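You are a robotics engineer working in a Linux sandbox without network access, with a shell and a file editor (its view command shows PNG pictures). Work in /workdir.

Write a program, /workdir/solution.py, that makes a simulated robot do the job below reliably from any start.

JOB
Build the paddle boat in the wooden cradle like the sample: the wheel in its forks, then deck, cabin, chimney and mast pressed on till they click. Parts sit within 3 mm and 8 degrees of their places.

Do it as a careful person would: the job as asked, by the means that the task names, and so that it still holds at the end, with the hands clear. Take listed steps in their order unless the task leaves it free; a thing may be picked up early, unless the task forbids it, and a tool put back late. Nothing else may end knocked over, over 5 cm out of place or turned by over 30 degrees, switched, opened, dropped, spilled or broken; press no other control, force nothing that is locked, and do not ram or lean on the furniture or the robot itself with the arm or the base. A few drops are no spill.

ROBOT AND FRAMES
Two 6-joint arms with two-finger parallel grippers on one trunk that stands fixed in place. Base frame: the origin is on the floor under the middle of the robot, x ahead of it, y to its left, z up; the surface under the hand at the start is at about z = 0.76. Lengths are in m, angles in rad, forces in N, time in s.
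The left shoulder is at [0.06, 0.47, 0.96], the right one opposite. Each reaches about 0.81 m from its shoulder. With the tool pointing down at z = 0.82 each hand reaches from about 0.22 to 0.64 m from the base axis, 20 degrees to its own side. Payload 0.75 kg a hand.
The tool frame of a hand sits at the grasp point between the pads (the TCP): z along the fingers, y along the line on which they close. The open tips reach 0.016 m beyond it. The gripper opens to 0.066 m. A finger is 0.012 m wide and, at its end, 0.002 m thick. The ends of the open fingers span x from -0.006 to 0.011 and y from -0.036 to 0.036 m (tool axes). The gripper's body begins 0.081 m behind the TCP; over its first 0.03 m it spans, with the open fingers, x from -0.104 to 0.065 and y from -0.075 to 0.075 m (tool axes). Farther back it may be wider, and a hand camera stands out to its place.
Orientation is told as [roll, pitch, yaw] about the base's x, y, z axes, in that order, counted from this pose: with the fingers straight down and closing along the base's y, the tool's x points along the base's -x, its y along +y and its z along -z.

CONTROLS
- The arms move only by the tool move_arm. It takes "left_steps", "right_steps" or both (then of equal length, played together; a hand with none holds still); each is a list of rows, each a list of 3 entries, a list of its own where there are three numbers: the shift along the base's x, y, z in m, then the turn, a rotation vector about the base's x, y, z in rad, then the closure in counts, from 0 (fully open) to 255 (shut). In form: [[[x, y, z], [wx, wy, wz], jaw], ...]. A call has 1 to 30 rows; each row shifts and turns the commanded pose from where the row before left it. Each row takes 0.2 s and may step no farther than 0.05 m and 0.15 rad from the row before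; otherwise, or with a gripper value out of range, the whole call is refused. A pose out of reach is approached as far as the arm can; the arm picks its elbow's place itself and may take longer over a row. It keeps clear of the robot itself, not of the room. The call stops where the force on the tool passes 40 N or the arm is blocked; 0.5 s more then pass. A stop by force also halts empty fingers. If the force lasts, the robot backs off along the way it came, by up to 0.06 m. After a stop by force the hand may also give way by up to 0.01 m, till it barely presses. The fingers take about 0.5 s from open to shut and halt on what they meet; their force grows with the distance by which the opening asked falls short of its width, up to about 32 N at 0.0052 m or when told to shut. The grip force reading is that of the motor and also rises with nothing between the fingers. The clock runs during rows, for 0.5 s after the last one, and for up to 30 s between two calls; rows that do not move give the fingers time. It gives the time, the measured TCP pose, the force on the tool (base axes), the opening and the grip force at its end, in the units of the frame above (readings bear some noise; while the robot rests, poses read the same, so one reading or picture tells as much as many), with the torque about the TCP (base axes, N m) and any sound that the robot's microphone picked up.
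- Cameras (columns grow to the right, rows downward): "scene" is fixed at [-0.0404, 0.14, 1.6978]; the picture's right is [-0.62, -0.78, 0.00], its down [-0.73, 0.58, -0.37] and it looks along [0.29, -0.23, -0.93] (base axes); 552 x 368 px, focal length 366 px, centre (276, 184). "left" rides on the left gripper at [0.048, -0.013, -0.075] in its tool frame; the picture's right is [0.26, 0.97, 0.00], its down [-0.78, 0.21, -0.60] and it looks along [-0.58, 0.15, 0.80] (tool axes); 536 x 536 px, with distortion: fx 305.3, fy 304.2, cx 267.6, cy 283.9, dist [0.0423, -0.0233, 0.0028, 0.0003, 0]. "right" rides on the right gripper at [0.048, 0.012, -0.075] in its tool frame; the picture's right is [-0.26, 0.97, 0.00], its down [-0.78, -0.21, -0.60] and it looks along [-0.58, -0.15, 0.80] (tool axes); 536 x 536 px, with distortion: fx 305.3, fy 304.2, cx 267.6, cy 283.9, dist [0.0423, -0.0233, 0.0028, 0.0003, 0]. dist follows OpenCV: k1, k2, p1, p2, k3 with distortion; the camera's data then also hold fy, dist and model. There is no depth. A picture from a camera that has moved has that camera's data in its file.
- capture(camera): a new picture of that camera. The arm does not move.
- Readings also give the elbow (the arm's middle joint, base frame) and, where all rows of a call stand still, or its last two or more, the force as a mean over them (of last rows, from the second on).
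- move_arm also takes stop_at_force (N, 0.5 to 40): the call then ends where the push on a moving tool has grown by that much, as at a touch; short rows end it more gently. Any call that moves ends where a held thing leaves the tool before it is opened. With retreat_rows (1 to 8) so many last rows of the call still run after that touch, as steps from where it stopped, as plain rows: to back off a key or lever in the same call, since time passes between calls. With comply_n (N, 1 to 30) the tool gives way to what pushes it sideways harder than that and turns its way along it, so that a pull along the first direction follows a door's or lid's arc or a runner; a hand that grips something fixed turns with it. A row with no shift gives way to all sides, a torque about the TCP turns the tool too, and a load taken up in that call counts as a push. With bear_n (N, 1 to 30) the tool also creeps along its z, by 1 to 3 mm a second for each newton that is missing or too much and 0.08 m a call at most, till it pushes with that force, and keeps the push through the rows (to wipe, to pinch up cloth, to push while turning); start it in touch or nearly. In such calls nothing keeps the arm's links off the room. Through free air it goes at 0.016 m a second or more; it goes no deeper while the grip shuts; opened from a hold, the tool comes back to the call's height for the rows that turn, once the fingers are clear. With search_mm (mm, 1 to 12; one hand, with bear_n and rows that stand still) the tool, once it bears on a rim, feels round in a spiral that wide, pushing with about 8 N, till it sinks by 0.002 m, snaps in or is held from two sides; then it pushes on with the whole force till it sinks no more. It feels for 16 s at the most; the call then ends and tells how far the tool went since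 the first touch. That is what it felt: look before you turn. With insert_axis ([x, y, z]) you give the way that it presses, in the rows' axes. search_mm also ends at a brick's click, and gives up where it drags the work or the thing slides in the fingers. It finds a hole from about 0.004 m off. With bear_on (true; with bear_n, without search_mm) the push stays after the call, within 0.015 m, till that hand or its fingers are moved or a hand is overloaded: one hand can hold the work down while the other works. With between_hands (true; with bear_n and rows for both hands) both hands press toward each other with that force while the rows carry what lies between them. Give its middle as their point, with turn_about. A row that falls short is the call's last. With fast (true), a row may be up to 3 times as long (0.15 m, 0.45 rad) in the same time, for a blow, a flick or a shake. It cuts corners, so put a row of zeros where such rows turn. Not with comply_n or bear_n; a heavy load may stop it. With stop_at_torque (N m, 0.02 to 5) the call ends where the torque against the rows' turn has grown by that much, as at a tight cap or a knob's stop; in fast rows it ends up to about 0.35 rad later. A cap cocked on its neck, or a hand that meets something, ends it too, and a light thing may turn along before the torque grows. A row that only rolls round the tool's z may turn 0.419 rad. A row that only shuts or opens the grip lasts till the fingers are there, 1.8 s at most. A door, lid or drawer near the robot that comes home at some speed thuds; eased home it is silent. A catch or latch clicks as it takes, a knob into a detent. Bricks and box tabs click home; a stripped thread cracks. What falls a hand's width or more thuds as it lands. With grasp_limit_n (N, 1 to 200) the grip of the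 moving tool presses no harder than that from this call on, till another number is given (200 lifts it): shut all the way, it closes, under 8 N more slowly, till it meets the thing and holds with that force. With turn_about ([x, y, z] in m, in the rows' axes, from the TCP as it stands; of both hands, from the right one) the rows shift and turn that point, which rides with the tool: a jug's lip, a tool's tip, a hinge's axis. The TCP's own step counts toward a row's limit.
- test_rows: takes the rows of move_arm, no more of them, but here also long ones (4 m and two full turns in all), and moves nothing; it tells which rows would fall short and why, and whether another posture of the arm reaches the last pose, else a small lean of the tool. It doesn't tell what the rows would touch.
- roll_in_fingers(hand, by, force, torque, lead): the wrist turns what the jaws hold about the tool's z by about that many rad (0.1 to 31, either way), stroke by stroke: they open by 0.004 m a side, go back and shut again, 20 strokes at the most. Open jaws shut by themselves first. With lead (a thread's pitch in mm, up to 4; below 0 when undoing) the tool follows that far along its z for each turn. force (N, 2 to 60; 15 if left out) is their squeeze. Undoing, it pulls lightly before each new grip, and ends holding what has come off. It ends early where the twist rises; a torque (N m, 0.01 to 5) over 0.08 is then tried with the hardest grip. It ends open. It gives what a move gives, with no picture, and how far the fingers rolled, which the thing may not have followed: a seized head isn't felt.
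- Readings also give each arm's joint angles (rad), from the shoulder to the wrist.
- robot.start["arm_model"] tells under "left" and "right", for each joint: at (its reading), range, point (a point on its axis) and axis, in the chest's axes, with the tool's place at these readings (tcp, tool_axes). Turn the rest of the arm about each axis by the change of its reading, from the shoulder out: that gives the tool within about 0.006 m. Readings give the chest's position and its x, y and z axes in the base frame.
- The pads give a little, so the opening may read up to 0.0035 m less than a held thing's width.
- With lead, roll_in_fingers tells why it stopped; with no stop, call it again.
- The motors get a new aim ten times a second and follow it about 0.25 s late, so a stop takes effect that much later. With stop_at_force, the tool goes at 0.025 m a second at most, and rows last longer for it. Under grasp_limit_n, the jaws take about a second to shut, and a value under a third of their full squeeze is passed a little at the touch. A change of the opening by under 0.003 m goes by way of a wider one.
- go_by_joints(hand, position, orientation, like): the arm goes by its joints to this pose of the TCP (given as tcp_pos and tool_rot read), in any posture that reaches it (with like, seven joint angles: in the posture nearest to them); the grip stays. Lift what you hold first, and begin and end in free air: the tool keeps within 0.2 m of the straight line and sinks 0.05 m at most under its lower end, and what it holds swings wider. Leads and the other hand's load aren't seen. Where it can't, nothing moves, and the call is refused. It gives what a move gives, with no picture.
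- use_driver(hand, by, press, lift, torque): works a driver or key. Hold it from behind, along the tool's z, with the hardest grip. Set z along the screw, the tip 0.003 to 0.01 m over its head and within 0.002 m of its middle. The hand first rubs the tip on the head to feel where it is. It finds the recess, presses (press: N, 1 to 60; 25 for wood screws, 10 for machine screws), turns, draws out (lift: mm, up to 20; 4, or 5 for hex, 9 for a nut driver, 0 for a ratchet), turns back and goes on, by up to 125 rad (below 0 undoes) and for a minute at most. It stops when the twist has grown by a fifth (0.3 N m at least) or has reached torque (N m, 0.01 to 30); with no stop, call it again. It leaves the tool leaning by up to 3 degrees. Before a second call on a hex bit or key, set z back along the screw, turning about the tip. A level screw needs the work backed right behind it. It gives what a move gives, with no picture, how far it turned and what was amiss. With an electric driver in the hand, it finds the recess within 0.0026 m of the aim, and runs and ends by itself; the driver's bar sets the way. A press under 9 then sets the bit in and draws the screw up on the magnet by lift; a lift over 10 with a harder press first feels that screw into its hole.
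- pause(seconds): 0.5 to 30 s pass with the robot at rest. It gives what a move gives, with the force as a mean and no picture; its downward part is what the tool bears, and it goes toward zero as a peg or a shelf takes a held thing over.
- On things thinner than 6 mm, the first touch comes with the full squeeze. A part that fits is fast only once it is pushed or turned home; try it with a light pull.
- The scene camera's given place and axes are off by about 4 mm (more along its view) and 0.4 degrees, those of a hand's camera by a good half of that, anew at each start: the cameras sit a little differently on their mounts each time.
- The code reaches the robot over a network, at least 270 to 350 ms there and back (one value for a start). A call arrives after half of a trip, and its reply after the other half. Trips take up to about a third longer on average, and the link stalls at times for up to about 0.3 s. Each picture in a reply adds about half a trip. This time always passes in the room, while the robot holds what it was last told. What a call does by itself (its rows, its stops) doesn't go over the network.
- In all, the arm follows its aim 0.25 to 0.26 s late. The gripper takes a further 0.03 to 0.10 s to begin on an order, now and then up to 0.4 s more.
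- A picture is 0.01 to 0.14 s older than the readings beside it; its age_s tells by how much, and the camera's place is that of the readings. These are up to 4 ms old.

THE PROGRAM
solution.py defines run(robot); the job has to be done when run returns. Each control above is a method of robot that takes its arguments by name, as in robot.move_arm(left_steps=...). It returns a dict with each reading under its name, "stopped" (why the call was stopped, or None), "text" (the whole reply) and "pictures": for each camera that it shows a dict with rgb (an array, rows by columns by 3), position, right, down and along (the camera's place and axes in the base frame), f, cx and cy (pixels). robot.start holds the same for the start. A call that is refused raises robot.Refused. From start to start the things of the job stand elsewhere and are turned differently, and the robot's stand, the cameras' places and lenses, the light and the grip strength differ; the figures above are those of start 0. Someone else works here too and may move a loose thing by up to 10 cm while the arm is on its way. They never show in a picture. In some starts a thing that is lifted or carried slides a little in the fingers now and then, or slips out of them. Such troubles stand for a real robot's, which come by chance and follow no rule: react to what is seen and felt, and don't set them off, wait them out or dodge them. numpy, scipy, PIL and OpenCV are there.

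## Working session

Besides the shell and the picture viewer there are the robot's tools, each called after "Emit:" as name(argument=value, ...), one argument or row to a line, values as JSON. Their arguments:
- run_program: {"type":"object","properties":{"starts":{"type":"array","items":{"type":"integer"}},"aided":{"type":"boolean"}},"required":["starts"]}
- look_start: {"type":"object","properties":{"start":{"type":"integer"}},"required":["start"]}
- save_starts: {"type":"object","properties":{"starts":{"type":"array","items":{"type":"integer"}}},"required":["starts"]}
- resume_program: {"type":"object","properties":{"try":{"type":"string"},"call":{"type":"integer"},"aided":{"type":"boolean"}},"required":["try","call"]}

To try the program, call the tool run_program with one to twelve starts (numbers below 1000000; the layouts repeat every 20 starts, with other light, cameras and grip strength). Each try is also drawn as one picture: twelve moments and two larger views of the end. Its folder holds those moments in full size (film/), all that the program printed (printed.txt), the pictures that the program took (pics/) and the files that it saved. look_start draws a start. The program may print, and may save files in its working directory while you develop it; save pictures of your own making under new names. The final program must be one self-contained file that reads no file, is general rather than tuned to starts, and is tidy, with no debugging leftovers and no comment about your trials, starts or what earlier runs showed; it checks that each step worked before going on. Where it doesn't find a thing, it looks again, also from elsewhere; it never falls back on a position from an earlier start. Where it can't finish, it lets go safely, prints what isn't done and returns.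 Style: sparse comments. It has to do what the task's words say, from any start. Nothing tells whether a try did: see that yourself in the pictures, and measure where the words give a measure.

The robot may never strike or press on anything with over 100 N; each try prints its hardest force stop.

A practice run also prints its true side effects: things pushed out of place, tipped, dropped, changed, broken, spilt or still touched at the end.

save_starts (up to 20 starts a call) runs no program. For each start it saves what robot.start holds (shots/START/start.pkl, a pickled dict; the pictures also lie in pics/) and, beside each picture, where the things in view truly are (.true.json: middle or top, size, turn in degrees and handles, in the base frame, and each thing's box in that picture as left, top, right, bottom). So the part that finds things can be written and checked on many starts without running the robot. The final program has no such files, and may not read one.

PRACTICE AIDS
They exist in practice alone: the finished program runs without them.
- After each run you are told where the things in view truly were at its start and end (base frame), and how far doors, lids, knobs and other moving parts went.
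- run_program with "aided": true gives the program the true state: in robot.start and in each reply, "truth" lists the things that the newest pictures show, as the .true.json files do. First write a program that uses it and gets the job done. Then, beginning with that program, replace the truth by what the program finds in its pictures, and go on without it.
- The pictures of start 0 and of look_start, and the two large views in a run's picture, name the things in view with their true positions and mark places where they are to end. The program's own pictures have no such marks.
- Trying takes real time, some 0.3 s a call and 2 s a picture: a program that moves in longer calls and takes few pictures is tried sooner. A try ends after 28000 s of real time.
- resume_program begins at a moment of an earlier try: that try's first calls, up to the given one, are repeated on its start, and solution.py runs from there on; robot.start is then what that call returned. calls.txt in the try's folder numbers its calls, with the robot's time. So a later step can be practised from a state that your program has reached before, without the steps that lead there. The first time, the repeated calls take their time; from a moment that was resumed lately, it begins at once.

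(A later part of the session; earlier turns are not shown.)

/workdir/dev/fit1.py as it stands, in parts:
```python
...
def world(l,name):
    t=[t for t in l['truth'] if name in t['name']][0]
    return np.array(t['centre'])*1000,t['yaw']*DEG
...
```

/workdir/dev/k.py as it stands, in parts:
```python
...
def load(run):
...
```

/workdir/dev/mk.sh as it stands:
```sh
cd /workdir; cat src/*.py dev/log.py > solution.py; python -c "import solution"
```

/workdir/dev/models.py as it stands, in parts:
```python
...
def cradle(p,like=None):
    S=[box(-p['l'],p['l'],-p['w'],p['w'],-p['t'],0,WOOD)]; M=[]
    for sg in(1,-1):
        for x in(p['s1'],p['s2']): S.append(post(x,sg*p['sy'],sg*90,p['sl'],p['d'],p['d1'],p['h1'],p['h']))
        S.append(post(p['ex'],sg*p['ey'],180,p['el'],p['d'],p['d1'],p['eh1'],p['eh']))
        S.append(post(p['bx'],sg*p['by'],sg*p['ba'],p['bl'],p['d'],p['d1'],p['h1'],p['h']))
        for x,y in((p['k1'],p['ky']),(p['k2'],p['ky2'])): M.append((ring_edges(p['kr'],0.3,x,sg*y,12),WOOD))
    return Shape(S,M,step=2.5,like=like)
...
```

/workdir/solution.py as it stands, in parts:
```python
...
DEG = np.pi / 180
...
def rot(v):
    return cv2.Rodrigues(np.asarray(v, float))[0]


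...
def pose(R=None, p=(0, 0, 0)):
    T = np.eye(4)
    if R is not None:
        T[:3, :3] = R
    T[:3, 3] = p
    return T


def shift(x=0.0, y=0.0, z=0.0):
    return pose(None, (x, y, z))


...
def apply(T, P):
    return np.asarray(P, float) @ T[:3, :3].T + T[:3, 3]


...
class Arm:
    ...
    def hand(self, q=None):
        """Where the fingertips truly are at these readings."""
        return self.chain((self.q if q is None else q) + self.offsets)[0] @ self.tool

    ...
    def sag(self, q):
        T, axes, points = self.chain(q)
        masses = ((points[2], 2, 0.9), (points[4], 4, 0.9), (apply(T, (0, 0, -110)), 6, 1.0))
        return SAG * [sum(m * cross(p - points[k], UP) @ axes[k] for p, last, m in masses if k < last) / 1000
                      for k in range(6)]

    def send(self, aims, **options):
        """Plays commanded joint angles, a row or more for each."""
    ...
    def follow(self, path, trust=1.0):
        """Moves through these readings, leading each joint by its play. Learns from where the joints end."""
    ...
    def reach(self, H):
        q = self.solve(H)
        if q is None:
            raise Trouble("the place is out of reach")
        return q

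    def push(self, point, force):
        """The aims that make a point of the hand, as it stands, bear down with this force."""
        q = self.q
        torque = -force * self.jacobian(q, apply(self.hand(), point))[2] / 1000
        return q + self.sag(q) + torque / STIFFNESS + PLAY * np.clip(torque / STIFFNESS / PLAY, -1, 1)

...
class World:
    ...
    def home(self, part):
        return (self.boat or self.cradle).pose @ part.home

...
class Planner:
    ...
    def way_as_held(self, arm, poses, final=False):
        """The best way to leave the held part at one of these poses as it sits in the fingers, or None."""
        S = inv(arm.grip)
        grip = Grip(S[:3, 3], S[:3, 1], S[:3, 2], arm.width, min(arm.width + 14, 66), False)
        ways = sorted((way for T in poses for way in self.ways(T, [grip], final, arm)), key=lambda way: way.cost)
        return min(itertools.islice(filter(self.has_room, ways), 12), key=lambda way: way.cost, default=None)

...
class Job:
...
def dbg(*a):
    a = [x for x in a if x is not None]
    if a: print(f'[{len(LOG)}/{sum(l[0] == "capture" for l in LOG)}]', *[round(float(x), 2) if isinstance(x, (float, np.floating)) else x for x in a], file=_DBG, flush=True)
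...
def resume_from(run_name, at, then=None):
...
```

```bash
cd /workdir/dev; cat > a_.py <<'E'
import pickle,glob,re
for f in sorted(glob.glob('/workdir/runs/*/log.pkl')):
    L=pickle.load(open(f,'rb'))
    out=[]
    for i,(n,k,r) in enumerate(L['log']):
        if not isinstance(r,str) and r.get('heard'): out.append((i+1,r['heard']))
    if out: print(f.split('/')[-2],out)
L=pickle.load(open('/workdir/runs/020_start7/log.pkl','rb'))
print(L['log'][245][2]['text'])
E
python a_.py; grep -l -i "pop" ../runs/*/printed.txt; grep -h -i -B6 -A6 "pop" ../runs/01[1-5]*/printed.txt | cut -c1-160 | head -60; python st.py 020_start2 "range(69,74)" 400 5 full
```

```text
../runs/011_start8/printed.txt
../runs/013_start8/printed.txt
3 [0.3314, 0.0138, 0.8113] [-1.0, -3.4, 23.0] [-1.03, -2.74, 22.38] 0.053 None []
4 [0.3318, 0.0137, 0.8114] [-2.6, -5.1, 25.9] [-2.86, -5.35, 24.75] 0.053 None []
5 [0.3321, 0.0138, 0.8112] [1.1, 1.7, 30.0] [1.46, 2.1, 29.8] 0.053 None []
6 [0.3322, 0.0138, 0.8112] [-1.4, -1.4, 31.7] [-0.79, -1.52, 31.14] 0.053 None []
7 [0.3322, 0.0139, 0.8111] [-1.8, -3.9, 34.9] [-2.13, -3.53, 34.24] 0.053 None []
8 [0.3322, 0.0139, 0.8111] [-3.8, -6.2, 36.1] [-3.38, -5.88, 35.87] 0.053 None []
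9 [0.3317, 0.014, 0.8111] [5.1, 11.4, 5.9] [-4.48, -8.84, 38.29] 0.053 stopped in row 4 (right hand): the force on the tool passed its limit at 44 N (the readin
--
4 [0.3322, 0.0142, 0.8111] [-2.2, -3.43, 24.75] 0.053 [] [(0.797, 0)]
5 [0.3323, 0.0143, 0.8111] [-3.32, -6.39, 27.43] 0.053 [] [(0.797, 0)]
6 [0.3323, 0.0143, 0.811] [-4.62, -8.81, 29.28] 0.053 [] [(0.797, 0)]
7 [0.3324, 0.0144, 0.811] [-6.21, -11.17, 32.23] 0.053 [] [(0.797, 0)]
8 [0.3323, 0.0144, 0.8109] [-4.62, -9.43, 34.68] 0.053 [] [(0.797, 0)]
9 [0.3324, 0.0144, 0.8109] [-5.91, -11.52, 37.28] 0.053 [] [(0.797, 0)]
10 [0.3319, 0.0145, 0.8111] None 0.053 ['heard: pop'] [(0.798, 0)]Traceback (most recent call last):
  File "/workdir/dev/a_.py", line 5, in <module>
    for i,(n,k,r) in enumerate(L['log']):
                               ~^^^^^^^
TypeError: list indices must be integers or slices, not str
```

View /workdir/pics/z.png

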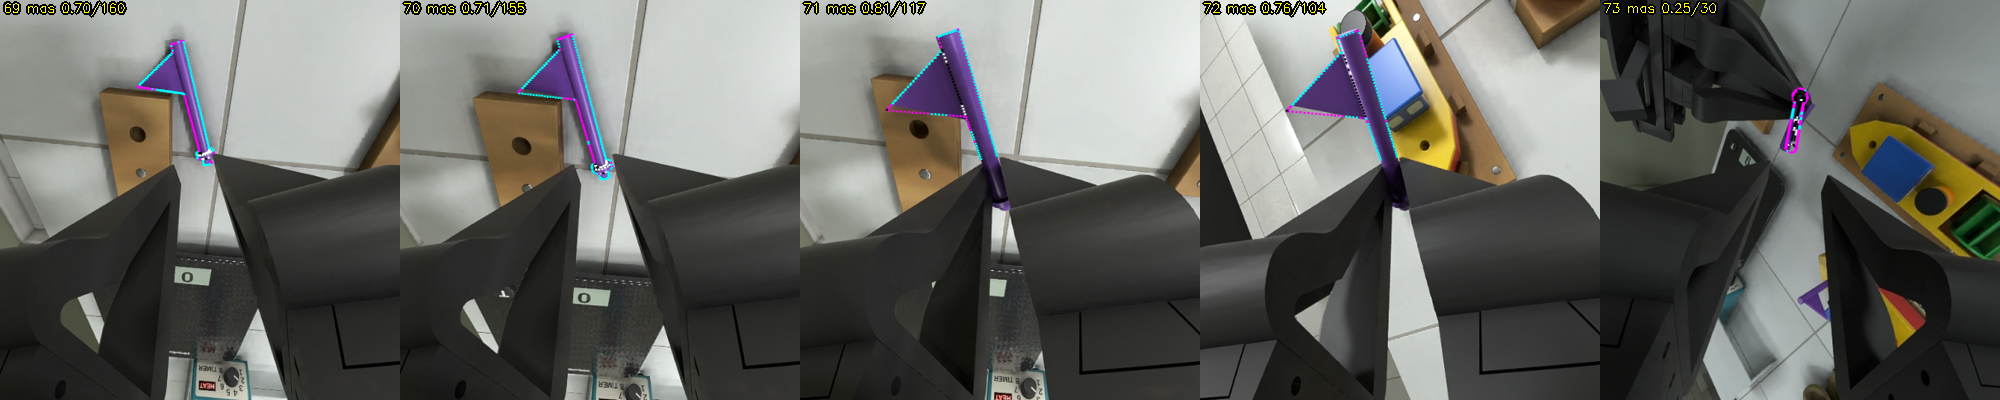

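```bash
cd /workdir/dev; cat > a_.py <<'E'
import pickle,glob,re
for f in sorted(glob.glob('/workdir/runs/0[12]*/log.pkl')):
    L=pickle.load(open(f,'rb'))
    if not isinstance(L,dict): continue
    out=[]
    for i,(n,k,r) in enumerate(L['log']):
        if not isinstance(r,str) and r.get('heard'): out.append((i+1,r['heard']))
    if out: print(f.split('/')[-2],out)
L=pickle.load(open('/workdir/runs/020_start7/log.pkl','rb'))
print(L['log'][245][2]['text'])
E
python a_.py; grep -h -i -B12 -A6 "pop" ../runs/011*/printed.txt | cut -c1-260 | tail -12;  grep -h -i -B18 -A6 "pop" ../runs/013*/printed.txt | cut -c1-160; python st.py 020_start2 "range(67,74)" 450 4 mast
```

```text
010_start8 [(119, 'snap'), (121, 'pop')]
015_start2 [(140, 'snap'), (202, 'snap')]
015_start8 [(131, 'snap')]
016_start12 [(130, 'snap'), (218, 'snap'), (301, 'snap')]
020_start12 [(134, 'snap'), (170, 'snap'), (241, 'snap'), (294, 'snap')]
020_start2 [(116, 'snap'), (149, 'snap'), (186, 'snap')]
020_start7 [(125, 'snap'), (171, 'snap'), (198, 'snap'), (246, 'pop')]
020_start8 [(130, 'snap'), (158, 'snap'), (195, 'snap'), (240, 'snap')]
t: 529.7
left_tcp_pos: [0.3808, 0.0706, 0.8683]
left_tool_rot: [-0.077, -0.12, -1.552]
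left_force: [3.5, -3.8, 13.8]
left_mean force: [2.24, -2.31, 12.24]
left_ft_torque: [-0.15, -0.16, -0.03]
left_gripper_width: 0.0054
left_gripper_force: 27.9
left_joint angles: [0.841, 0.618, 0.0, 1.307, 0.148, 1.18, -0.771]
left_elbow: [0.2082, 0.3057, 1.167]
right_tcp_pos: [0.2892, -0.403, 1.0068]
right_tool_rot: [-0.011, 0.042, 0.49]
right_force: [2.0, 0.3, -0.2]
right_mean force: [2.41, 1.13, -0.43]
right_ft_torque: [0.02, 0.03, -0.02]
right_gripper_width: 0.0661
right_gripper_force: 0.1
right_joint angles: [0.3, -0.354, 0.0, 2.112, -0.019, 1.424, -0.188]
right_elbow: [0.0129, -0.4847, 1.2623]
left joints allow a turn about the tool's z of: [2.269, -3.84]
chest position: [-0.0003, 0.0001, 0.9599]
chest axes: [[1.0, 0.0, 0.0002], [0.0, 1.0, 0.0], [-0.0002, 0.0, 1.0]]
heard: pop
[0.3309, 0.0137, 0.8115] [-5.1, -12.2, 11.7] 0.053
0 [0.3309, 0.0136, 0.8115] [0.4, 0.7, 16.2] [0.11, 0.19, 15.55] 0.053 None []
1 [0.331, 0.0137, 0.8114] [-0.4, 0.9, 18.4] [0.17, 0.82, 18.0] 0.053 None []
2 [0.3312, 0.0137, 0.8114] [-0.5, -0.5, 21.6] [-0.16, -0.66, 20.76] 0.053 None []
3 [0.3314, 0.0138, 0.8113] [-1.0, -3.4, 23.0] [-1.03, -2.74, 22.38] 0.053 None []
4 [0.3318, 0.0137, 0.8114] [-2.6, -5.1, 25.9] [-2.86, -5.35, 24.75] 0.053 None []
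5 [0.3321, 0.0138, 0.8112] [1.1, 1.7, 30.0] [1.46, 2.1, 29.8] 0.053 None []
6 [0.3322, 0.0138, 0.8112] [-1.4, -1.4, 31.7] [-0.79, -1.52, 31.14] 0.053 None []
7 [0.3322, 0.0139, 0.8111] [-1.8, -3.9, 34.9] [-2.13, -3.53, 34.24] 0.053 None []
8 [0.3322, 0.0139, 0.8111] [-3.8, -6.2, 36.1] [-3.38, -5.88, 35.87] 0.053 None []
9 [0.3317, 0.014, 0.8111] [5.1, 11.4, 5.9] [-4.48, -8.84, 38.29] 0.053 stopped in row 4 (right hand): the force on the tool passed its limit at 44 N (the readings are from after the stop); the commanded pose is now the measured one ['heard: pop', 'stops so far
[0, 45, 230]
0 [0.332, 0.0141, 0.8114] [0.47, 1.08, 16.96] 0.053 [] [(0.797, 0)]
1 [0.332, 0.0142, 0.8114] [0.04, -0.76, 18.44] 0.053 [] [(0.797, 0)]
2 [0.3321, 0.0143, 0.8113] [-0.92, -2.65, 20.05] 0.053 [] [(0.797, 0)]
3 [0.3322, 0.0142, 0.8112] [-1.71, -4.01, 23.01] 0.053 [] [(0.797, 0)]
4 [0.3322, 0.0142, 0.8111] [-2.2, -3.43, 24.75] 0.053 [] [(0.797, 0)]
5 [0.3323, 0.0143, 0.8111] [-3.32, -6.39, 27.43] 0.053 [] [(0.797, 0)]
6 [0.3323, 0.0143, 0.811] [-4.62, -8.81, 29.28] 0.053 [] [(0.797, 0)]
7 [0.3324, 0.0144, 0.811] [-6.21, -11.17, 32.23] 0.053 [] [(0.797, 0)]
8 [0.3323, 0.0144, 0.8109] [-4.62, -9.43, 34.68] 0.053 [] [(0.797, 0)]
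9 [0.3324, 0.0144, 0.8109] [-5.91, -11.52, 37.28] 0.053 [] [(0.797, 0)]
10 [0.3319, 0.0145, 0.8111] None 0.053 ['heard: pop'] [(0.798, 0)]
```

View /workdir/pics/z.png

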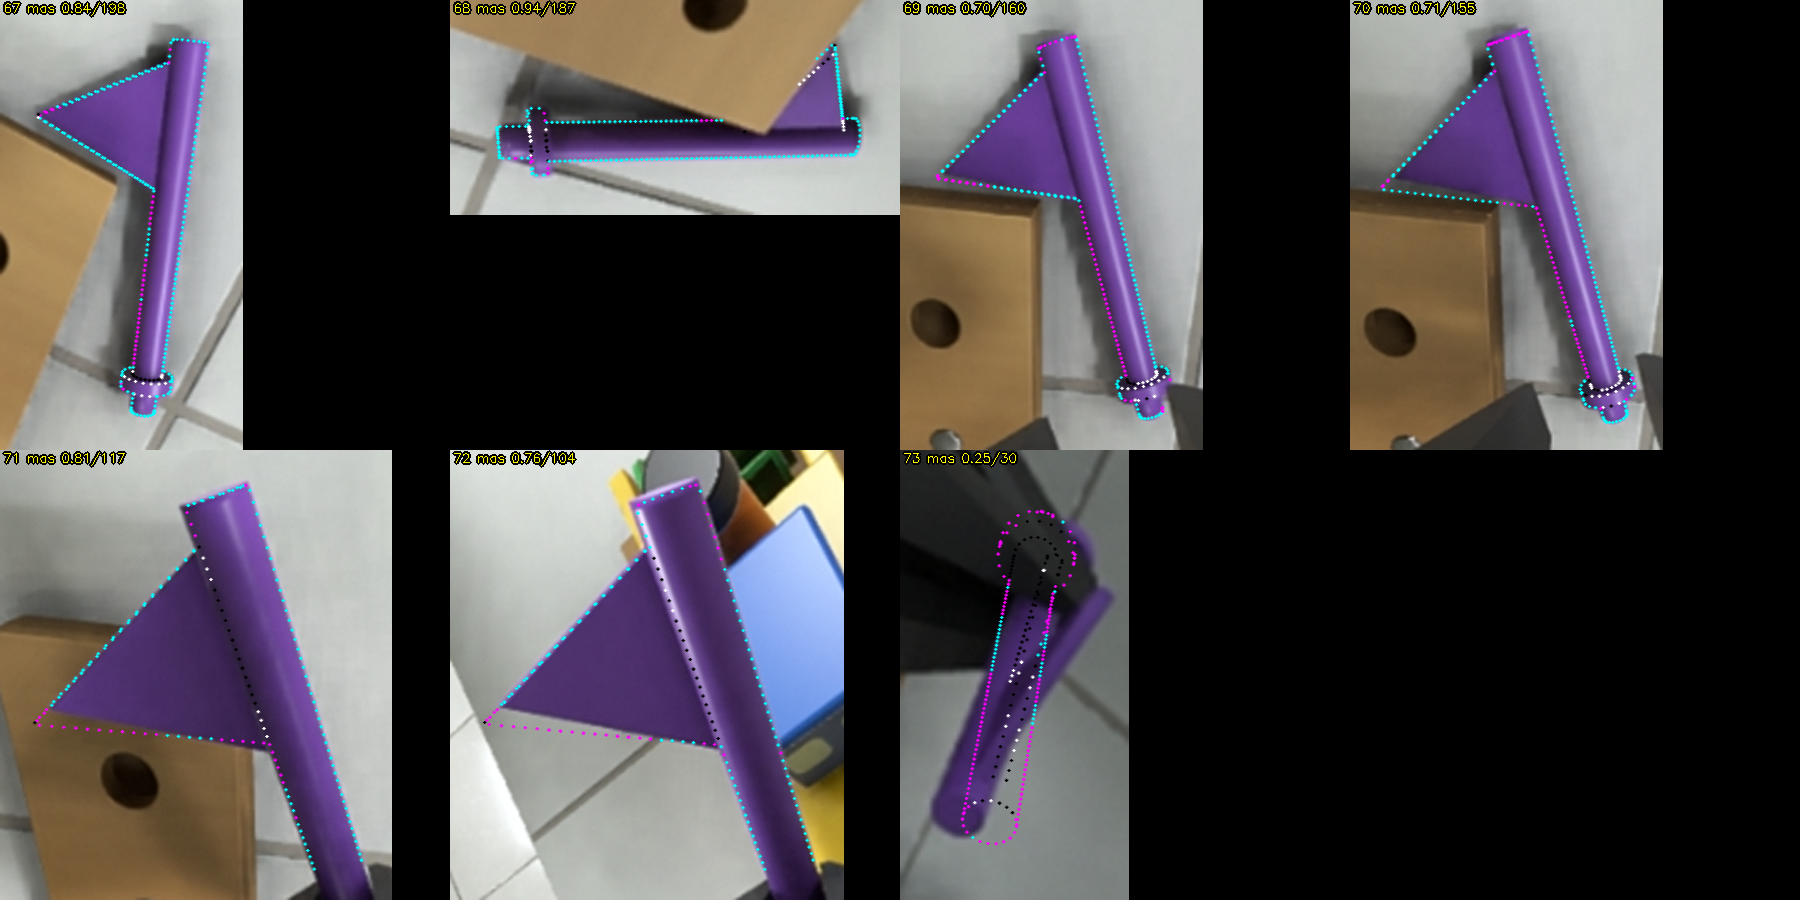

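```bash
cd /workdir; cat > dev/exp_tail.py <<'E'
def truths(job, cam='scene'):
    r = job.link.robot.capture(camera=cam)
    return {t['name'].split()[-1]: np.round(np.array(t['centre']) * 1000, 1).tolist() for t in r['truth']['things' ] if t['name'].split()[-1] in ('hull', 'deck', 'cabin', 'chimney', 'mast', 'wheel')} if isinstance(r['truth'], dict) else {t['name'].split()[-1]: np.round(np.array(t['centre']) * 1000, 1).tolist() for t in r['truth'] if t['name'].split()[-1] in ('hull', 'deck', 'cabin', 'chimney', 'mast', 'wheel')}
def say(job, arm, tag):
    r = job.link.reading
    print(tag, np.round(arm.hand()[:3, 3], 1), r[arm.side + '_force'], r.get('heard'), truths(job, arm.side))
E
sh dev/mk.sh; cat dev/exp_tail.py >> solution.py; cat >> solution.py <<'E'
def exp(job):
    arm = job.arms[0]; say(job, arm, 'now')
    q = arm.q; arm.send([q + arm.sag(q)] * 3); say(job, arm, 'relaxed')
    H = arm.hand()
    for z in (2, 4, 7):
        arm.follow([arm.reach(shift(z=z) @ H)] * 2, 0); say(job, arm, z)
    for z in (3, 0, -1):
        arm.follow([arm.reach(shift(z=z) @ H)] * 2, 0); say(job, arm, z)
    for f in (4, 8, 12, 17):
        arm.send([arm.push(np.array([0, 0, 45.]), f)] * 3); say(job, arm, f'push {f}')
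resume_from('020_start7', 246, exp)
E
```

```text
(no output)
```

Emit:
resume_program(
  try="020_start7",
  call=246,
  aided=true,
)

```text
start 7: the program ran to its end; ended at 545 s after 23 calls; force stops 0; side effects: boat mast is still touched; picture: runs/021_start7/film.png
truly, at the start (base frame, m): red hull middle [0.475, 0.382, 0.774], turned 8.0 degrees; green paddle wheel middle [0.342, 0.257, 0.779], turned -90.0 degrees; yellow deck middle [0.327, -0.102, 0.766], turned -95.0 degrees; blue cabin middle [0.441, 0.058, 0.778], turned 80.0 degrees; orange chimney middle [0.43, -0.008, 0.782], turned -51.0 degrees; purple mast middle [0.432, -0.181, 0.764], turned -58.0 degrees; glued sample boat middle [0.502, 0.176, 0.817], turned -90.0 degrees; kitchen scale tare button middle [0.519, -0.155, 0.779], slid to -0.0 (shut 0.0, open 0.002); marker pen middle [0.555, 0.2, 0.769], turned -78.0 degrees; kitchen scale middle [0.605, -0.1, 0.769], turned -90.0 degrees; olive towel middle [0.695, 0.3, 0.781]; sealer timer middle [0.727, -0.016, 0.79], turned to -51.4 degrees (shut -120.0, open 120.0)
truly, at the end (base frame, m): red hull middle [0.375, 0.114, 0.784], turned -90.0 degrees; green paddle wheel middle [0.376, 0.178, 0.791], turned -90.0 degrees; yellow deck middle [0.375, 0.114, 0.798], turned -90.0 degrees; blue cabin middle [0.375, 0.104, 0.816], turned 91.0 degrees; orange chimney middle [0.375, 0.14, 0.82], turned -80.0 degrees; purple mast middle [0.377, 0.073, 0.836], turned 94.0 degrees; glued sample boat middle [0.502, 0.176, 0.817], turned -90.0 degrees; marker pen middle [0.555, 0.2, 0.769], turned -78.0 degrees; kitchen scale tare button middle [0.519, -0.155, 0.779], slid to -0.0 (shut 0.0, open 0.002);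 kitchen scale middle [0.605, -0.1, 0.769], turned -90.0 degrees; sealer timer middle [0.727, -0.016, 0.79], turned to -51.4 degrees (shut -120.0, open 120.0); olive towel middle [0.695, 0.3, 0.781]
truly, parts that move: kitchen scale tare button slides from 0 (shut) to 2 (open) mm: -0 at the start, -0 to -0 on the way, -0 at the end; sealer timer turns from -120 (shut) to 120 (open) degrees: -51.4 at the start, -51.4 to -51.4 on the way, -51.4 at the end; sealer arm turns from -20 (shut) to 0 (open) degrees: -20 at the start, -20 to -20 on the way, -20 at the end
: [375.0, 104.0, 816.0], 'chimney': [375.0, 140.0, 820.0], 'mast': [378.0, 72.0, 837.0]}
2 [392.1  58.2 861.2] [-0.8, 0.7, 0.6] None {'hull': [375.0, 114.0, 784.0], 'wheel': [376.0, 178.0, 791.0], 'deck': [375.0, 114.0, 798.0], 'cabin': [375.0, 104.0, 816.0], 'chimney': [375.0, 140.0, 820.0], 'mast': [379.0, 71.0, 841.0]}
4 [390.5  59.6 862.2] [3.3, -2.5, -0.4] None {'hull': [375.0, 114.0, 784.0], 'wheel': [376.0, 178.0, 791.0], 'deck': [375.0, 114.0, 798.0], 'cabin': [375.0, 104.0, 816.0], 'chimney': [375.0, 140.0, 820.0], 'mast': [377.0, 72.0, 842.0]}
7 [392.   59.  864.9] [-1.2, 0.2, 0.0] None {'hull': [375.0, 114.0, 784.0], 'wheel': [376.0, 178.0, 791.0], 'deck': [375.0, 114.0, 798.0], 'cabin': [375.0, 104.0, 816.0], 'chimney': [375.0, 140.0, 820.0], 'mast': [379.0, 72.0, 845.0]}
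3 [391.4  57.6 864. ] [7.2, -6.7, 0.1] None {'hull': [375.0, 114.0, 784.0], 'wheel': [376.0, 178.0, 791.0], 'deck': [375.0, 114.0, 798.0], 'cabin': [375.0, 104.0, 816.0], 'chimney': [375.0, 140.0, 820.0], 'mast': [378.0, 70.0, 843.0]}
0 [392.2  59.3 860.3] [1.0, -0.5, 3.6] None {'hull': [375.0, 114.0, 784.0], 'wheel': [376.0, 178.0, 791.0], 'deck': [375.0, 114.0, 798.0], 'cabin': [375.0, 104.0, 816.0], 'chimney': [375.0, 140.0, 820.0], 'mast': [379.0, 72.0, 839.0]}
-1 [391.1  59.7 857.7] [-1.2, 2.4, 2.3] None {'hull': [375.0, 114.0, 784.0], 'wheel': [376.0, 178.0, 791.0], 'deck': [375.0, 114.0, 798.0], 'cabin': [375.0, 104.0, 816.0], 'chimney': [375.0, 140.0, 820.0], 'mast': [378.0, 72.0, 837.0]}
push 4 [390.9  59.6 857.7] [-3.2, 4.9, -1.4] None {'hull': [375.0, 114.0, 784.0], 'wheel': [376.0, 178.0, 791.0], 'deck': [375.0, 114.0, 798.0], 'cabin': [375.0, 104.0, 816.0], 'chimney': [375.0, 140.0, 820.0], 'mast': [378.0, 72.0, 837.0]}
push 8 [391.   59.7 857.5] [1.9, -1.8, 4.5] None {'hull': [375.0, 114.0, 784.0], 'wheel': [376.0, 178.0, 791.0], 'deck': [375.0, 114.0, 798.0], 'cabin': [375.0, 104.0, 816.0], 'chimney': [375.0, 140.0, 820.0], 'mast': [378.0, 72.0, 837.0]}
push 12 [390.9  59.9 857.4] [-2.7, 3.1, 6.8] None {'hull': [375.0, 114.0, 784.0], 'wheel': [376.0, 178.0, 791.0], 'deck': [375.0, 114.0, 798.0], 'cabin': [375.0, 104.0, 816.0], 'chimney': [375.0, 140.0, 820.0], 'mast': [378.0, 73.0, 836.0]}
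push 17 [390.3  60.7 857.3] [-5.2, 4.8, 10.6] None {'hull': [375.0, 114.0, 784.0], 'wheel': [376.0, 178.0, 791.0], 'deck': [375.0, 114.0, 798.0], 'cabin': [375.0, 104.0, 816.0], 'chimney': [375.0, 140.0, 820.0], 'mast': [377.0, 73.0, 836.0]}
calls 23 pictures 12 real 24 cpu 1
```

```bash
cd /workdir; grep -n "" runs/010_start8/calls.txt | sed -n 117,123p; cat > dev/exp_tail.py <<'E'
def truths(job, cam='scene'):
    r = job.link.robot.capture(camera=cam)
    T = r['truth']['things'] if isinstance(r['truth'], dict) else r['truth']
    return ' '.join(t['name'].split()[-1][:2] + str([round(1000 * c) for c in t['centre']]).replace(' ', '') + '/%.0f' % t.get('tilt', -1) for t in T if t['name'].split()[-1] in ('hull', 'deck', 'chimney', 'mast'))
def say(job, arm, tag, look=True):
    r = job.link.reading
    dbg(tag, np.round(arm.hand()[:3, 3], 1), r[arm.side + '_force'], r[arm.side + '_ft_torque'], r.get('heard'), truths(job, arm.side) if look else '')
E
sh dev/mk.sh; cat dev/exp_tail.py >> solution.py; cat >> solution.py <<'E'
class Done(BaseException): pass
def probe(job, arm, opening):
    if arm.held is not job.world.mast: return _lg(job, arm, opening)
    point = apply(arm.grip, (0, 0, -5))
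    def relax(): q = arm.q; arm.send([q + arm.sag(q)] * 3)
    def pushes(fs):
        for f in fs: arm.send([arm.push(point, f)] * 3); say(job, arm, f'push {f}', f == fs[-1])
    def lift():
        relax(); H = arm.hand()
        for z in (3, 6): arm.follow([arm.reach(shift(z=z) @ H)] * 2, 0); say(job, arm, f'lift {z}')
        arm.follow([arm.reach(shift(z=z) @ H) for z in (4, 2, 0, -1)], 0); say(job, arm, 'down')
    say(job, arm, 'now')
    pushes((12, 17, 23, 30)); lift(); pushes((8, 17))
    for way in (np.array([1., 0, 0]), np.array([0, 1., 0]), np.array([-1., 0, 0])):
        n = job.link.latched; H = arm.hand()
        for d in (2, 4, 6, 8, 11, 14):
            q = arm.reach(shift(*(way * d)) @ H); a = arm.push(point, 12) - arm.q
            arm.send([q + a] * 3); say(job, arm, f'side {way} {d}')
            if job.link.latched != n: break
        arm.follow([arm.reach(H)] * 2, 0); say(job, arm, 'back')
        pushes((8, 12, 17, 23))
    lift(); pushes((8, 12, 17))
    raise Done()
_lg = Job.let_go; Job.let_go = probe
resume_from('020_start12', 246)
E
python - <<'E'
import pickle
L=pickle.load(open('/workdir/runs/020_start12/log.pkl','rb')); print([x['at'] for x in L['notes'] if x['kind']=='step'])
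L=pickle.load(open('/workdir/runs/010_start8/log.pkl','rb'))
for i in range(116,123):
    n,k,r=L['log'][i]; print(i+1,n,{a:b for a,b in k.items() if 'steps' not in a},r.get('right_tcp_pos'),r.get('right_force'),r.get('heard'),r.get('stopped'))
E
```

```text
117:117 269.4 s move_arm
118:118 269.7 s capture
119:119 272.3 s move_arm
120:120 273.7 s move_arm
121:121 275.1 s move_arm
122:122 276.6 s move_arm
123:123 278.0 s move_arm
[0, 60, 96, 129, 175, 246, 299]
117 move_arm {} [0.3337, 0.0173, 0.8341] [2.1, 3.2, 0.6] None None
118 capture {'camera': 'right'} None None None None
119 move_arm {} [0.3317, 0.0138, 0.8115] [-10.6, -20.1, 5.4] snap None
120 move_arm {} [0.3317, 0.0137, 0.8115] [-4.4, -9.3, 1.3] None None
121 move_arm {} [0.3317, 0.0136, 0.8114] [2.6, 4.9, 6.3] pop None
122 move_arm {} [0.3317, 0.0135, 0.8114] [-5.6, -10.7, 8.6] None None
123 move_arm {} [0.3317, 0.0133, 0.8113] [-7.4, -11.3, 11.1] None None
```

Emit:
resume_program(
  try="020_start12",
  call=246,
  aided=true,
)

```text
start 12: the program ran to its end; ended at 663 s after 115 calls; force stops 0; side effects: boat cabin is still touched; boat mast is still touched; picture: runs/022_start12/film.png
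truly, at the start (base frame, m): red hull middle [0.366, 0.369, 0.774], turned 59.0 degrees; green paddle wheel middle [0.418, 0.155, 0.779], turned -100.0 degrees; yellow deck middle [0.323, -0.216, 0.766], turned -95.0 degrees; blue cabin middle [0.419, -0.281, 0.778], turned -9.0 degrees; orange chimney middle [0.401, -0.119, 0.782], turned 38.0 degrees; purple mast middle [0.283, -0.044, 0.764], turned -166.0 degrees; glued sample boat middle [0.502, 0.076, 0.817], turned -90.0 degrees; kitchen scale tare button middle [0.519, -0.255, 0.779], slid to -0.0 (shut 0.0, open 0.002); marker pen middle [0.555, 0.1, 0.769], turned -78.0 degrees; kitchen scale middle [0.605, -0.2, 0.769], turned -90.0 degrees; olive towel middle [0.695, 0.199, 0.781]
truly, at the end (base frame, m): red hull middle [0.375, 0.015, 0.784], turned -91.0 degrees; green paddle wheel middle [0.374, 0.078, 0.791], turned -91.0 degrees; yellow deck middle [0.374, 0.015, 0.797], turned -91.0 degrees; blue cabin middle [0.374, 0.004, 0.816], turned 92.0 degrees; orange chimney middle [0.375, 0.04, 0.82], turned 36.0 degrees; purple mast middle [0.375, -0.012, 0.826], turned 89.0 degrees; glued sample boat middle [0.502, 0.076, 0.817], turned -90.0 degrees; marker pen middle [0.555, 0.1, 0.769], turned -78.0 degrees; kitchen scale tare button middle [0.519, -0.255, 0.779], slid to -0.0 (shut 0.0, open 0.002); kitchen scale middle [0.605, -0.2, 0.769], turned -90.0 degrees; sealer timer middle [0.727, -0.117, 0.79], turned to -51.4 degrees (shut -120.0, open 120.0); olive towel middle [0.695, 0.199, 0.781]
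truly, parts that move: kitchen scale tare button slides from 0 (shut) to 2 (open) mm: -0 at the start, -0 to -0 on the way, -0 at the end; sealer timer turns from -120 (shut) to 120 (open) degrees: -51.4 at the start, -51.4 to -51.4 on the way, -51.4 at the end; sealer arm turns from -20 (shut) to 0 (open) degrees: -20 at the start, -20 to -20 on the way, -20 at the end
Traceback (most recent call last):
  File "solution.py", line 2202, in run
    rec = Recorder(robot); _run(rec)
                           ~~~~^^^^^
  File "solution.py", line 2271, in _run2
    (then or Job.build)(job)
    ~~~~~~~~~~~~~~~~~~~^^^^^
  File "solution.py", line 2150, in build
    if troubles > MOST_TROUBLES or not self.step():
                                       ~~~~~~~~~^^
  File "solution.py", line 2251, in _logged_step
    return _step(self)
  File "solution.py", line 2124, in step
    self.carry_out(part, Planner(world, part).plan())
    ~~~~~~~~~~~~~~^^^^^^^^^^^^^^^^^^^^^^^^^^^^^^^^^^^
  File "solution.py", line 2104, in carry_out
    self.fit_on(plan.end.arm)
    ~~~~~~~~~~~^^^^^^^^^^^^^^
  File "solution.py", line 2034, in fit_on
    self.let_go(arm, way.opening)
    ~~~~~~~~~~~^^^^^^^^^^^^^^^^^^
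  File "solution.py", line 2302, in probe
    raise Done()
<run_path>.Done
calls 115 pictures 39 real 146 cpu 9
```

```bash
cd /workdir; cat runs/022*/dbg.txt | cut -c1-220; for r in 011 012 013 014; do echo == $r; tail -8 runs/${r}_start8/printed.txt | cut -c1-200; done; tail -22 runs/014_start8/solution.py
```

```text
[4/2] mast right left True 7.0
[12/4]   at grip 1 [ 2.9  2.3  0.5  0.2 -0.4  0.2]
[15/5]   grip changed [-0.5 -3.8 -1.2 -1.4 -2.  -0.3]
[17/6]   grip changed [-0.4 -0.2  2.4  0.1  2.2  0.6]
[19/7]   other hand sees [-0.2 -2.8  1.   0.7 -0.9 -0.2] 0.74 90
[21/8]   other hand sees [ 0.6 -0.1 -0.1 -0.  -0.3 -0. ] 0.62 73
[22/8]   taker at [ 0.7  1.2  1.4 -0.  -0.2  0.1]
[27/9]   grip changed [-0.6 -1.1 -0.5 -1.8 -1.3 -4.8]
[29/10]   grip changed [-0.   0.   0.8 -0.   2.  -1.8]
[29/10]   look 12.3
[32/11]   grip changed [ 0.2 -0.1 -0.  -0.2  1.7 -1.6]
[32/11]   look 2.26
[40/12]   look 1.6
[46/13]   look 1.38
[47/13]   heard snap
[47/13]   down [ 1.  -1.2  5.9] [-2.0, 3.7, 7.5] 4
[48/14] now [367.2 -32.7 859.7] [-2.0, 3.7, 7.5] [0.4, 0.27, -0.16] snap hu[375,14,784]/0 de[375,14,798]/0 ch[375,39,820]/0 ma[377,-25,836]/3
[49/14] push 12 [366.7 -32.1 858.9] [4.5, -6.8, 9.5] [-0.29, -0.08, 0.06] 
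[50/14] push 17 [365.5 -26.8 853.1] [-6.4, 8.0, 9.8] [-0.26, -0.24, 0.07] 
[51/14] push 23 [366.2 -22.  849.8] [-3.2, 3.8, 15.3] [-0.24, -0.19, 0.09] 
[53/15] push 30 [368.1 -12.2 840.5] [4.2, -3.1, 15.1] [-0.07, -0.16, -0.01] hu[375,14,784]/0 de[375,14,798]/0 ch[375,40,820]/0 ma[376,-13,826]/27
[54/15]   heard pop
[56/16] lift 3 [369.9 -11.8 843.2] [-4.8, 4.8, -5.0] [-0.17, -0.25, 0.11] hu[375,13,784]/0 de[375,13,798]/0 ch[375,39,820]/0 ma[378,-13,829]/28
[58/17] lift 6 [369.  -10.9 843.7] [8.5, -10.1, -3.0] [-0.22, -0.23, 0.1] hu[375,13,784]/0 de[375,13,798]/0 ch[375,39,820]/0 ma[377,-12,829]/28
[60/18] down [368.5 -11.7 840.8] [2.0, -1.8, 5.7] [0.28, 0.21, -0.09] hu[375,14,784]/0 de[375,14,798]/0 ch[375,39,820]/0 ma[377,-13,826]/28
[61/18]   heard snap
[61/18] push 8 [368.1 -11.7 840.3] [2.2, -4.4, 6.5] [-0.16, -0.06, 0.02] snap 
[63/19] push 17 [367.6 -11.4 839.5] [2.9, -3.0, 12.2] [-0.14, -0.03, 0.01] hu[375,15,784]/0 de[375,15,797]/0 ch[375,40,820]/0 ma[376,-12,825]/27
[64/19]   heard pop
[65/20] side [1. 0. 0.] 2 [367.4  -9.8 838.9] [-9.2, 9.4, 7.1] [-0.33, -0.2, 0.1] pop hu[374,15,784]/0 de[374,15,797]/0 ch[374,41,820]/0 ma[377,-11,825]/28
[67/21] back [368.   -9.6 839.8] [2.4, -3.6, -2.6] [0.1, 0.07, -0.04] hu[374,15,784]/0 de[374,15,798]/0 ch[374,40,820]/0 ma[377,-12,826]/28
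[68/21] push 8 [368.3  -9.  839.6] [-6.1, 5.2, 3.0] [-0.33, -0.14, 0.08] 
[69/21] push 12 [367.3  -8.7 838.9] [-6.3, 5.9, 6.4] [-0.39, -0.24, 0.16] 
[70/21] push 17 [367.4  -9.  838. ] [7.2, -10.1, 14.0] [0.19, 0.09, -0.08] 
[71/21]   heard snap
[72/22] push 23 [366.4  -8.4 837.2] [-1.0, -2.8, 11.3] [-0.25, -0.12, 0.09] snap hu[374,15,784]/0 de[374,15,797]/0 ch[374,41,820]/0 ma[377,-12,826]/27
[74/23] side [0. 1. 0.] 2 [366.3  -8.4 837.3] [7.9, -13.0, 10.3] [0.03, -0.11, -0.06] hu[374,15,784]/0 de[374,15,797]/0 ch[374,41,820]/0 ma[377,-12,826]/27
[76/24] side [0. 1. 0.] 4 [366.1  -8.4 837.3] [14.6, -21.6, 12.1] [0.18, 0.04, -0.09] hu[374,15,784]/0 de[374,15,797]/0 ch[374,41,820]/0 ma[376,-12,826]/27
[77/24]   heard pop
[78/25] side [0. 1. 0.] 6 [365.   -6.9 836.6] [12.7, -22.7, 8.0] [0.01, -0.11, 0.03] pop hu[374,15,784]/0 de[374,16,797]/0 ch[374,42,820]/0 ma[376,-11,826]/27
[79/25]   heard pop
[80/26] back [367.   -7.3 837.1] [-2.8, 4.8, 2.5] [0.26, 0.27, -0.08] pop hu[374,15,784]/0 de[374,15,797]/0 ch[374,41,820]/0 ma[377,-11,826]/27
[81/26]   heard snap, snap
[81/26] push 8 [366.8  -7.8 836.4] [4.9, -7.8, 6.9] [-0.06, -0.02, -0.01] snap, snap 
[82/26] push 12 [366.6  -7.9 836.1] [11.4, -15.9, 12.4] [0.27, 0.01, -0.11] 
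[83/26] push 17 [366.6  -7.8 836. ] [2.2, -2.9, 13.6] [0.03, 0.04, -0.03] 
[85/27] push 23 [366.6  -7.9 835.8] [6.7, -9.5, 17.8] [0.22, -0.03, -0.07] hu[374,15,784]/0 de[374,15,797]/0 ch[374,41,820]/0 ma[377,-12,825]/27
[87/28] side [-1.  0.  0.] 2 [366.6  -7.9 836. ] [-1.8, 1.4, 9.8] [-0.21, -0.26, 0.12] hu[374,15,784]/0 de[374,15,797]/0 ch[374,41,820]/0 ma[377,-12,826]/27
[89/29] side [-1.  0.  0.] 4 [366.5  -8.  836.1] [13.4, -15.1, 13.3] [0.24, 0.13, -0.1] hu[374,15,784]/0 de[374,15,797]/0 ch[374,41,820]/0 ma[377,-12,826]/27
[91/30] side [-1.  0.  0.] 6 [366.1  -7.8 836.3] [15.5, -18.3, 12.6] [0.27, 0.04, -0.12] hu[374,15,784]/0 de[374,15,797]/0 ch[374,41,820]/0 ma[376,-12,826]/27
[93/31] side [-1.  0.  0.] 8 [364.7  -7.6 836.4] [16.0, -19.7, 12.3] [0.21, 0.0, -0.13] hu[374,15,784]/0 de[374,15,798]/0 ch[374,41,820]/0 ma[375,-11,826]/27
[95/32] side [-1.  0.  0.] 11 [363.7  -7.6 836.4] [16.7, -17.6, 11.9] [0.15, -0.07, -0.03] hu[374,15,784]/0 de[374,15,798]/0 ch[374,41,820]/0 ma[373,-11,826]/26
[97/33] side [-1.  0.  0.] 14 [362.2  -6.9 836.4] [18.7, -18.8, 11.7] [0.15, 0.01, -0.03] hu[374,15,784]/1 de[374,15,798]/1 ch[374,41,820]/1 ma[373,-11,826]/27
[98/33]   heard pop
[99/34] back [366.9  -7.8 837.4] [-13.1, 14.9, 1.3] [-0.2, -0.21, 0.14] pop hu[375,14,784]/0 de[375,14,798]/0 ch[375,40,820]/0 ma[377,-12,827]/26
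[100/34]   heard snap
[100/34] push 8 [366.5  -7.3 836.2] [7.2, -9.3, 6.2] [0.14, 0.0, -0.04] snap 
[101/34] push 12 [365.9  -7.  836. ] [-0.7, -2.6, 8.2] [-0.23, -0.45, 0.18] 
[102/34] push 17 [365.8  -7.3 836. ] [6.5, -8.1, 13.4] [0.0, -0.25, 0.06] 
[104/35] push 23 [365.4  -7.4 835.9] [7.6, -10.2, 17.7] [0.13, -0.12, -0.04] hu[375,15,784]/0 de[375,15,797]/0 ch[375,40,820]/0 ma[375,-12,826]/26
[107/36] lift 3 [365.6  -6.5 838. ] [-0.1, 0.2, -7.2] [-0.28, -0.24, 0.13] hu[375,15,784]/1 de[374,15,798]/1 ch[374,41,821]/1 ma[375,-11,828]/26
[109/37] lift 6 [365.4  -6.  839.4] [1.9, -1.3, -6.7] [-0.22, -0.24, 0.11] hu[375,15,784]/0 de[375,15,798]/0 ch[375,40,820]/0 ma[375,-11,829]/26
[111/38] down [366.   -8.1 837.8] [0.8, -0.1, 6.9] [0.26, 0.17, -0.1] hu[375,15,784]/0 de[375,15,798]/0 ch[375,40,820]/0 ma[375,-12,828]/27
[112/38] push 8 [366.1  -7.4 836.4] [7.1, -8.2, 7.1] [0.22, 0.04, -0.09] 
[113/38] push 12 [366.   -7.2 836.1] [-4.3, 3.1, 9.1] [-0.26, -0.29, 0.09] 
[115/39] push 17 [366.   -7.1 836.1] [3.0, -5.5, 12.9] [0.01, -0.17, 0.01] hu[375,15,784]/0 de[374,15,797]/0 ch[375,40,820]/0 ma[375,-12,826]/26
== 011
2 [0.3312, 0.0137, 0.8114] [-0.5, -0.5, 21.6] [-0.16, -0.66, 20.76] 0.053 None []
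3 [0.3314, 0.0138, 0.8113] [-1.0, -3.4, 23.0] [-1.03, -2.74, 22.38] 0.053 None []
4 [0.3318, 0.0137, 0.8114] [-2.6, -5.1, 25.9] [-2.86, -5.35, 24.75] 0.053 None []
5 [0.3321, 0.0138, 0.8112] [1.1, 1.7, 30.0] [1.46, 2.1, 29.8] 0.053 None []
6 [0.3322, 0.0138, 0.8112] [-1.4, -1.4, 31.7] [-0.79, -1.52, 31.14] 0.053 None []
7 [0.3322, 0.0139, 0.8111] [-1.8, -3.9, 34.9] [-2.13, -3.53, 34.24] 0.053 None []
8 [0.3322, 0.0139, 0.8111] [-3.8, -6.2, 36.1] [-3.38, -5.88, 35.87] 0.053 None []
9 [0.3317, 0.014, 0.8111] [5.1, 11.4, 5.9] [-4.48, -8.84, 38.29] 0.053 stopped in row 4 (right hand): the force on the tool passed its limit at 44 N (the readings are from after the stop); the command
== 012
  File "solution.py", line 2020, in run
    W.travel(left, H, 66); v = left.view()
    ~~~~~~~~^^^^^^^^^^^^^
  File "solution.py", line 1449, in travel
    raise Trouble("there is no free way for the hand")
<run_path>.Trouble: there is no free way for the hand
== 013
3 [0.3322, 0.0142, 0.8112] [-1.71, -4.01, 23.01] 0.053 [] [(0.797, 0)]
4 [0.3322, 0.0142, 0.8111] [-2.2, -3.43, 24.75] 0.053 [] [(0.797, 0)]
5 [0.3323, 0.0143, 0.8111] [-3.32, -6.39, 27.43] 0.053 [] [(0.797, 0)]
6 [0.3323, 0.0143, 0.811] [-4.62, -8.81, 29.28] 0.053 [] [(0.797, 0)]
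7 [0.3324, 0.0144, 0.811] [-6.21, -11.17, 32.23] 0.053 [] [(0.797, 0)]
8 [0.3323, 0.0144, 0.8109] [-4.62, -9.43, 34.68] 0.053 [] [(0.797, 0)]
9 [0.3324, 0.0144, 0.8109] [-5.91, -11.52, 37.28] 0.053 [] [(0.797, 0)]
10 [0.3319, 0.0145, 0.8111] None 0.053 ['heard: pop'] [(0.798, 0)]
== 014
            while not part.in_place:
                self.find(part)
                self.carry_out(part, Planner(world, part).plan())
        for arm in self.arms:
            world.park(arm)


def run(robot):
    Job(robot).build()
def run(robot):
    link = Link(robot); arm = Arm(link, 'left'); rng = np.random.default_rng(1)
    q0 = arm.solve(pose(attitude(-0.6), (350, 100, 930)))
    arm.follow(arm.eased(arm.q, q0, 30)); out = []
    for rep in range(9):
        for A, rows in itertools.product((0.006, 0.012, 0.025, 0.05), (1, 2, 4)):
            goal = q0 + rng.uniform(-0.005, 0.005, 6); way = np.array([1, 1, 1, 1, 1, 1]) * rng.choice([-1, 1]); way[1:3] = 1
            start = goal - way * A + arm.sag(goal) - way * PLAY; end = goal + arm.sag(goal) + way * PLAY
            mid = start + 2 * way * PLAY * 0.8
            arm.send([start, start, mid] + [mid + (end - mid) * (k + 1) / rows for k in range(rows)] + [end])
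            q1 = arm.q
            out.append((A, rows, way, goal, q1))
    import pickle; pickle.dump(out, open('x6.pkl', 'wb'))
```

```bash
cd /workdir; cat > dev/exp_tail.py <<'E'
def truths(job, cam='scene'):
    r = job.link.robot.capture(camera=cam)
    if r.get('heard'): dbg('capture heard', r['heard'])
    T = r['truth']['things'] if isinstance(r['truth'], dict) else r['truth']
    return ' '.join(t['name'].split()[-1][:2] + str(round(1000 * t['centre'][2])) + '/%.0f' % t.get('tilt', -1) for t in T if t['name'].split()[-1] in ('hull', 'deck', 'cabin', 'chimney', 'mast') and abs(t['centre'][0] * 1000 - job.world.cradle.pose[0, 3]) < 15)
class Done(BaseException): pass
E
sh dev/mk.sh; cat dev/exp_tail.py >> solution.py; cat >> solution.py <<'E'
def probe(job, arm, opening):
    part, W = arm.held, job.world
    if part.name not in ('deck', 'chimney', 'mast'): return _lg(job, arm, opening)
    point = apply(arm.grip, (0, 0, -5))
    way = Planner(W, part).way_as_held(arm, [W.home(part)], True)
    def F(): return np.round(job.link.reading[arm.side + '_force']).astype(int).tolist()
    def relax(): q = arm.q; arm.send([q + arm.sag(q)] * 3)
    def pushes(fs):
        for f in fs: arm.send([arm.push(point, f)] * 3)
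        dbg('X pushed', fs, F(), truths(job, arm.side))
    def lift():
        relax(); H = arm.hand()
        arm.follow([arm.reach(shift(z=z) @ H) for z in (2, 4, 6)], 0); t = truths(job, arm.side)
        dbg('X lifted', round(arm.hand()[2, 3] - H[2, 3], 1), F(), t)
        arm.follow([arm.reach(shift(z=z) @ H) for z in (4, 2, 0, -1)], 0)
    dbg('X ==', part.name, job.link.latched)
    lift(); pushes((4, 8)); pushes((12, 17)); pushes((23, 30)); lift(); pushes((4, 8, 12))
    for axis in (np.array([0, 1., 0]), np.array([1., 0, 0]))[:1 + (part is W.deck)]:
        n = job.link.latched; H = arm.hand(); c = apply(H, point)
        for d in (1, 2, 3, 4.5, 6):
            R = rot(axis * d * DEG)
            q = arm.reach(pose(R, c - R @ c) @ H); a = arm.push(point, 6) - arm.q
            arm.send([q + a] * 3); dbg('X tilt', axis.argmax(), d, F(), job.link.reading[arm.side + '_ft_torque'])
            if job.link.latched != n: break
        pushes((12, 17))
        arm.follow([arm.reach(H)] * 2, 0); dbg('X back')
        pushes((8, 12, 17)); lift(); pushes((4, 8, 12, 17))
    dbg('X == end', job.link.latched)
    _lg(job, arm, opening)
_lg = Job.let_go; Job.let_go = probe
E
```

```text
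(no output)
```

Emit:
run_program(
  starts=[12,13],
  aided=true,
)

```text
start 12: the program ran to its end; ended at 1048 s after 562 calls; force stops 0; side effects: none; picture: runs/023_start12/film.png
truly, at the start (base frame, m): red hull middle [0.366, 0.369, 0.774], turned 59.0 degrees; green paddle wheel middle [0.418, 0.155, 0.779], turned -100.0 degrees; yellow deck middle [0.323, -0.216, 0.766], turned -95.0 degrees; blue cabin middle [0.419, -0.281, 0.778], turned -9.0 degrees; orange chimney middle [0.401, -0.119, 0.782], turned 38.0 degrees; purple mast middle [0.283, -0.044, 0.764], turned -166.0 degrees; glued sample boat middle [0.502, 0.076, 0.817], turned -90.0 degrees; kitchen scale tare button middle [0.519, -0.255, 0.779], slid to -0.0 (shut 0.0, open 0.002); marker pen middle [0.555, 0.1, 0.769], turned -78.0 degrees; kitchen scale middle [0.605, -0.2, 0.769], turned -90.0 degrees; olive towel middle [0.695, 0.199, 0.781]
truly, at the end (base frame, m): red hull middle [0.374, 0.015, 0.784], turned -90.0 degrees; green paddle wheel middle [0.375, 0.079, 0.791], turned -90.0 degrees; yellow deck middle [0.374, 0.015, 0.798], turned -90.0 degrees; blue cabin middle [0.374, 0.005, 0.816], turned 90.0 degrees; orange chimney middle [0.374, 0.041, 0.82], turned 39.0 degrees; purple mast middle [0.367, -0.024, 0.827], turned 87.0 degrees; kitchen scale tare button middle [0.519, -0.255, 0.779], slid to -0.0 (shut 0.0, open 0.002); kitchen scale middle [0.605, -0.2, 0.769], turned -90.0 degrees; glued sample boat middle [0.502, 0.076, 0.817], turned -90.0 degrees
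truly, parts that move: kitchen scale tare button slides from 0 (shut) to 2 (open) mm: -0 at the start, -0 to -0 on the way, -0 at the end; sealer timer turns from -120 (shut) to 120 (open) degrees: -51.4 at the start, -51.4 to -51.4 on the way, -51.4 at the end; sealer arm turns from -20 (shut) to 0 (open) degrees: -20 at the start, -20 to -20 on the way, -20 at the end
the mast does not sit in its place
the mast is nowhere to be seen
the mast is nowhere to be seen
Not fitted: mast
calls 562 pictures 160 real 830 cpu 108

start 13: the program ran to its end; ended at 236 s after 102 calls; force stops 0; side effects: none; picture: runs/023_start13/film.png
truly, at the start (base frame, m): red hull middle [0.338, 0.244, 0.774], turned -85.0 degrees; green paddle wheel middle [0.43, 0.16, 0.779], turned -90.0 degrees; yellow deck middle [0.305, -0.195, 0.766], turned -83.0 degrees; blue cabin middle [0.475, -0.062, 0.778], turned 124.0 degrees; orange chimney middle [0.287, -0.022, 0.782], turned -126.0 degrees; purple mast middle [0.413, -0.182, 0.764], turned -33.0 degrees; kitchen scale tare button middle [0.519, -0.255, 0.779], slid to -0.0 (shut 0.0, open 0.002); kitchen scale middle [0.605, -0.2, 0.769], turned -90.0 degrees; glued sample boat middle [0.502, 0.076, 0.817], turned -90.0 degrees; marker pen middle [0.555, 0.1, 0.769], turned -78.0 degrees; sealer timer middle [0.727, -0.117, 0.79], turned to -51.4 degrees (shut -120.0, open 120.0)
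truly, at the end (base frame, m): red hull middle [0.341, 0.206, 0.774], turned -90.0 degrees; green paddle wheel middle [0.43, 0.16, 0.779], turned -90.0 degrees; yellow deck middle [0.305, -0.195, 0.766], turned -83.0 degrees; blue cabin middle [0.475, -0.062, 0.778], turned 124.0 degrees; orange chimney middle [0.287, -0.022, 0.782], turned -126.0 degrees; purple mast middle [0.413, -0.182, 0.764], turned -33.0 degrees; kitchen scale tare button middle [0.519, -0.255, 0.779], slid to -0.0 (shut 0.0, open 0.002); glued sample boat middle [0.502, 0.076, 0.817], turned -90.0 degrees; kitchen scale middle [0.605, -0.2, 0.769], turned -90.0 degrees
truly, parts that move: kitchen scale tare button slides from 0 (shut) to 2 (open) mm: -0 at the start, -0 to -0 on the way, -0 at the end; sealer timer turns from -120 (shut) to 120 (open) degrees: -51.4 at the start, -51.4 to -51.4 on the way, -51.4 at the end
the place for the part is not as it was
the place for the part is not as it was
the place for the part is not as it was
Not fitted: hull, wheel, deck, cabin, chimney, mast
calls 102 pictures 30 real 165 cpu 34
```

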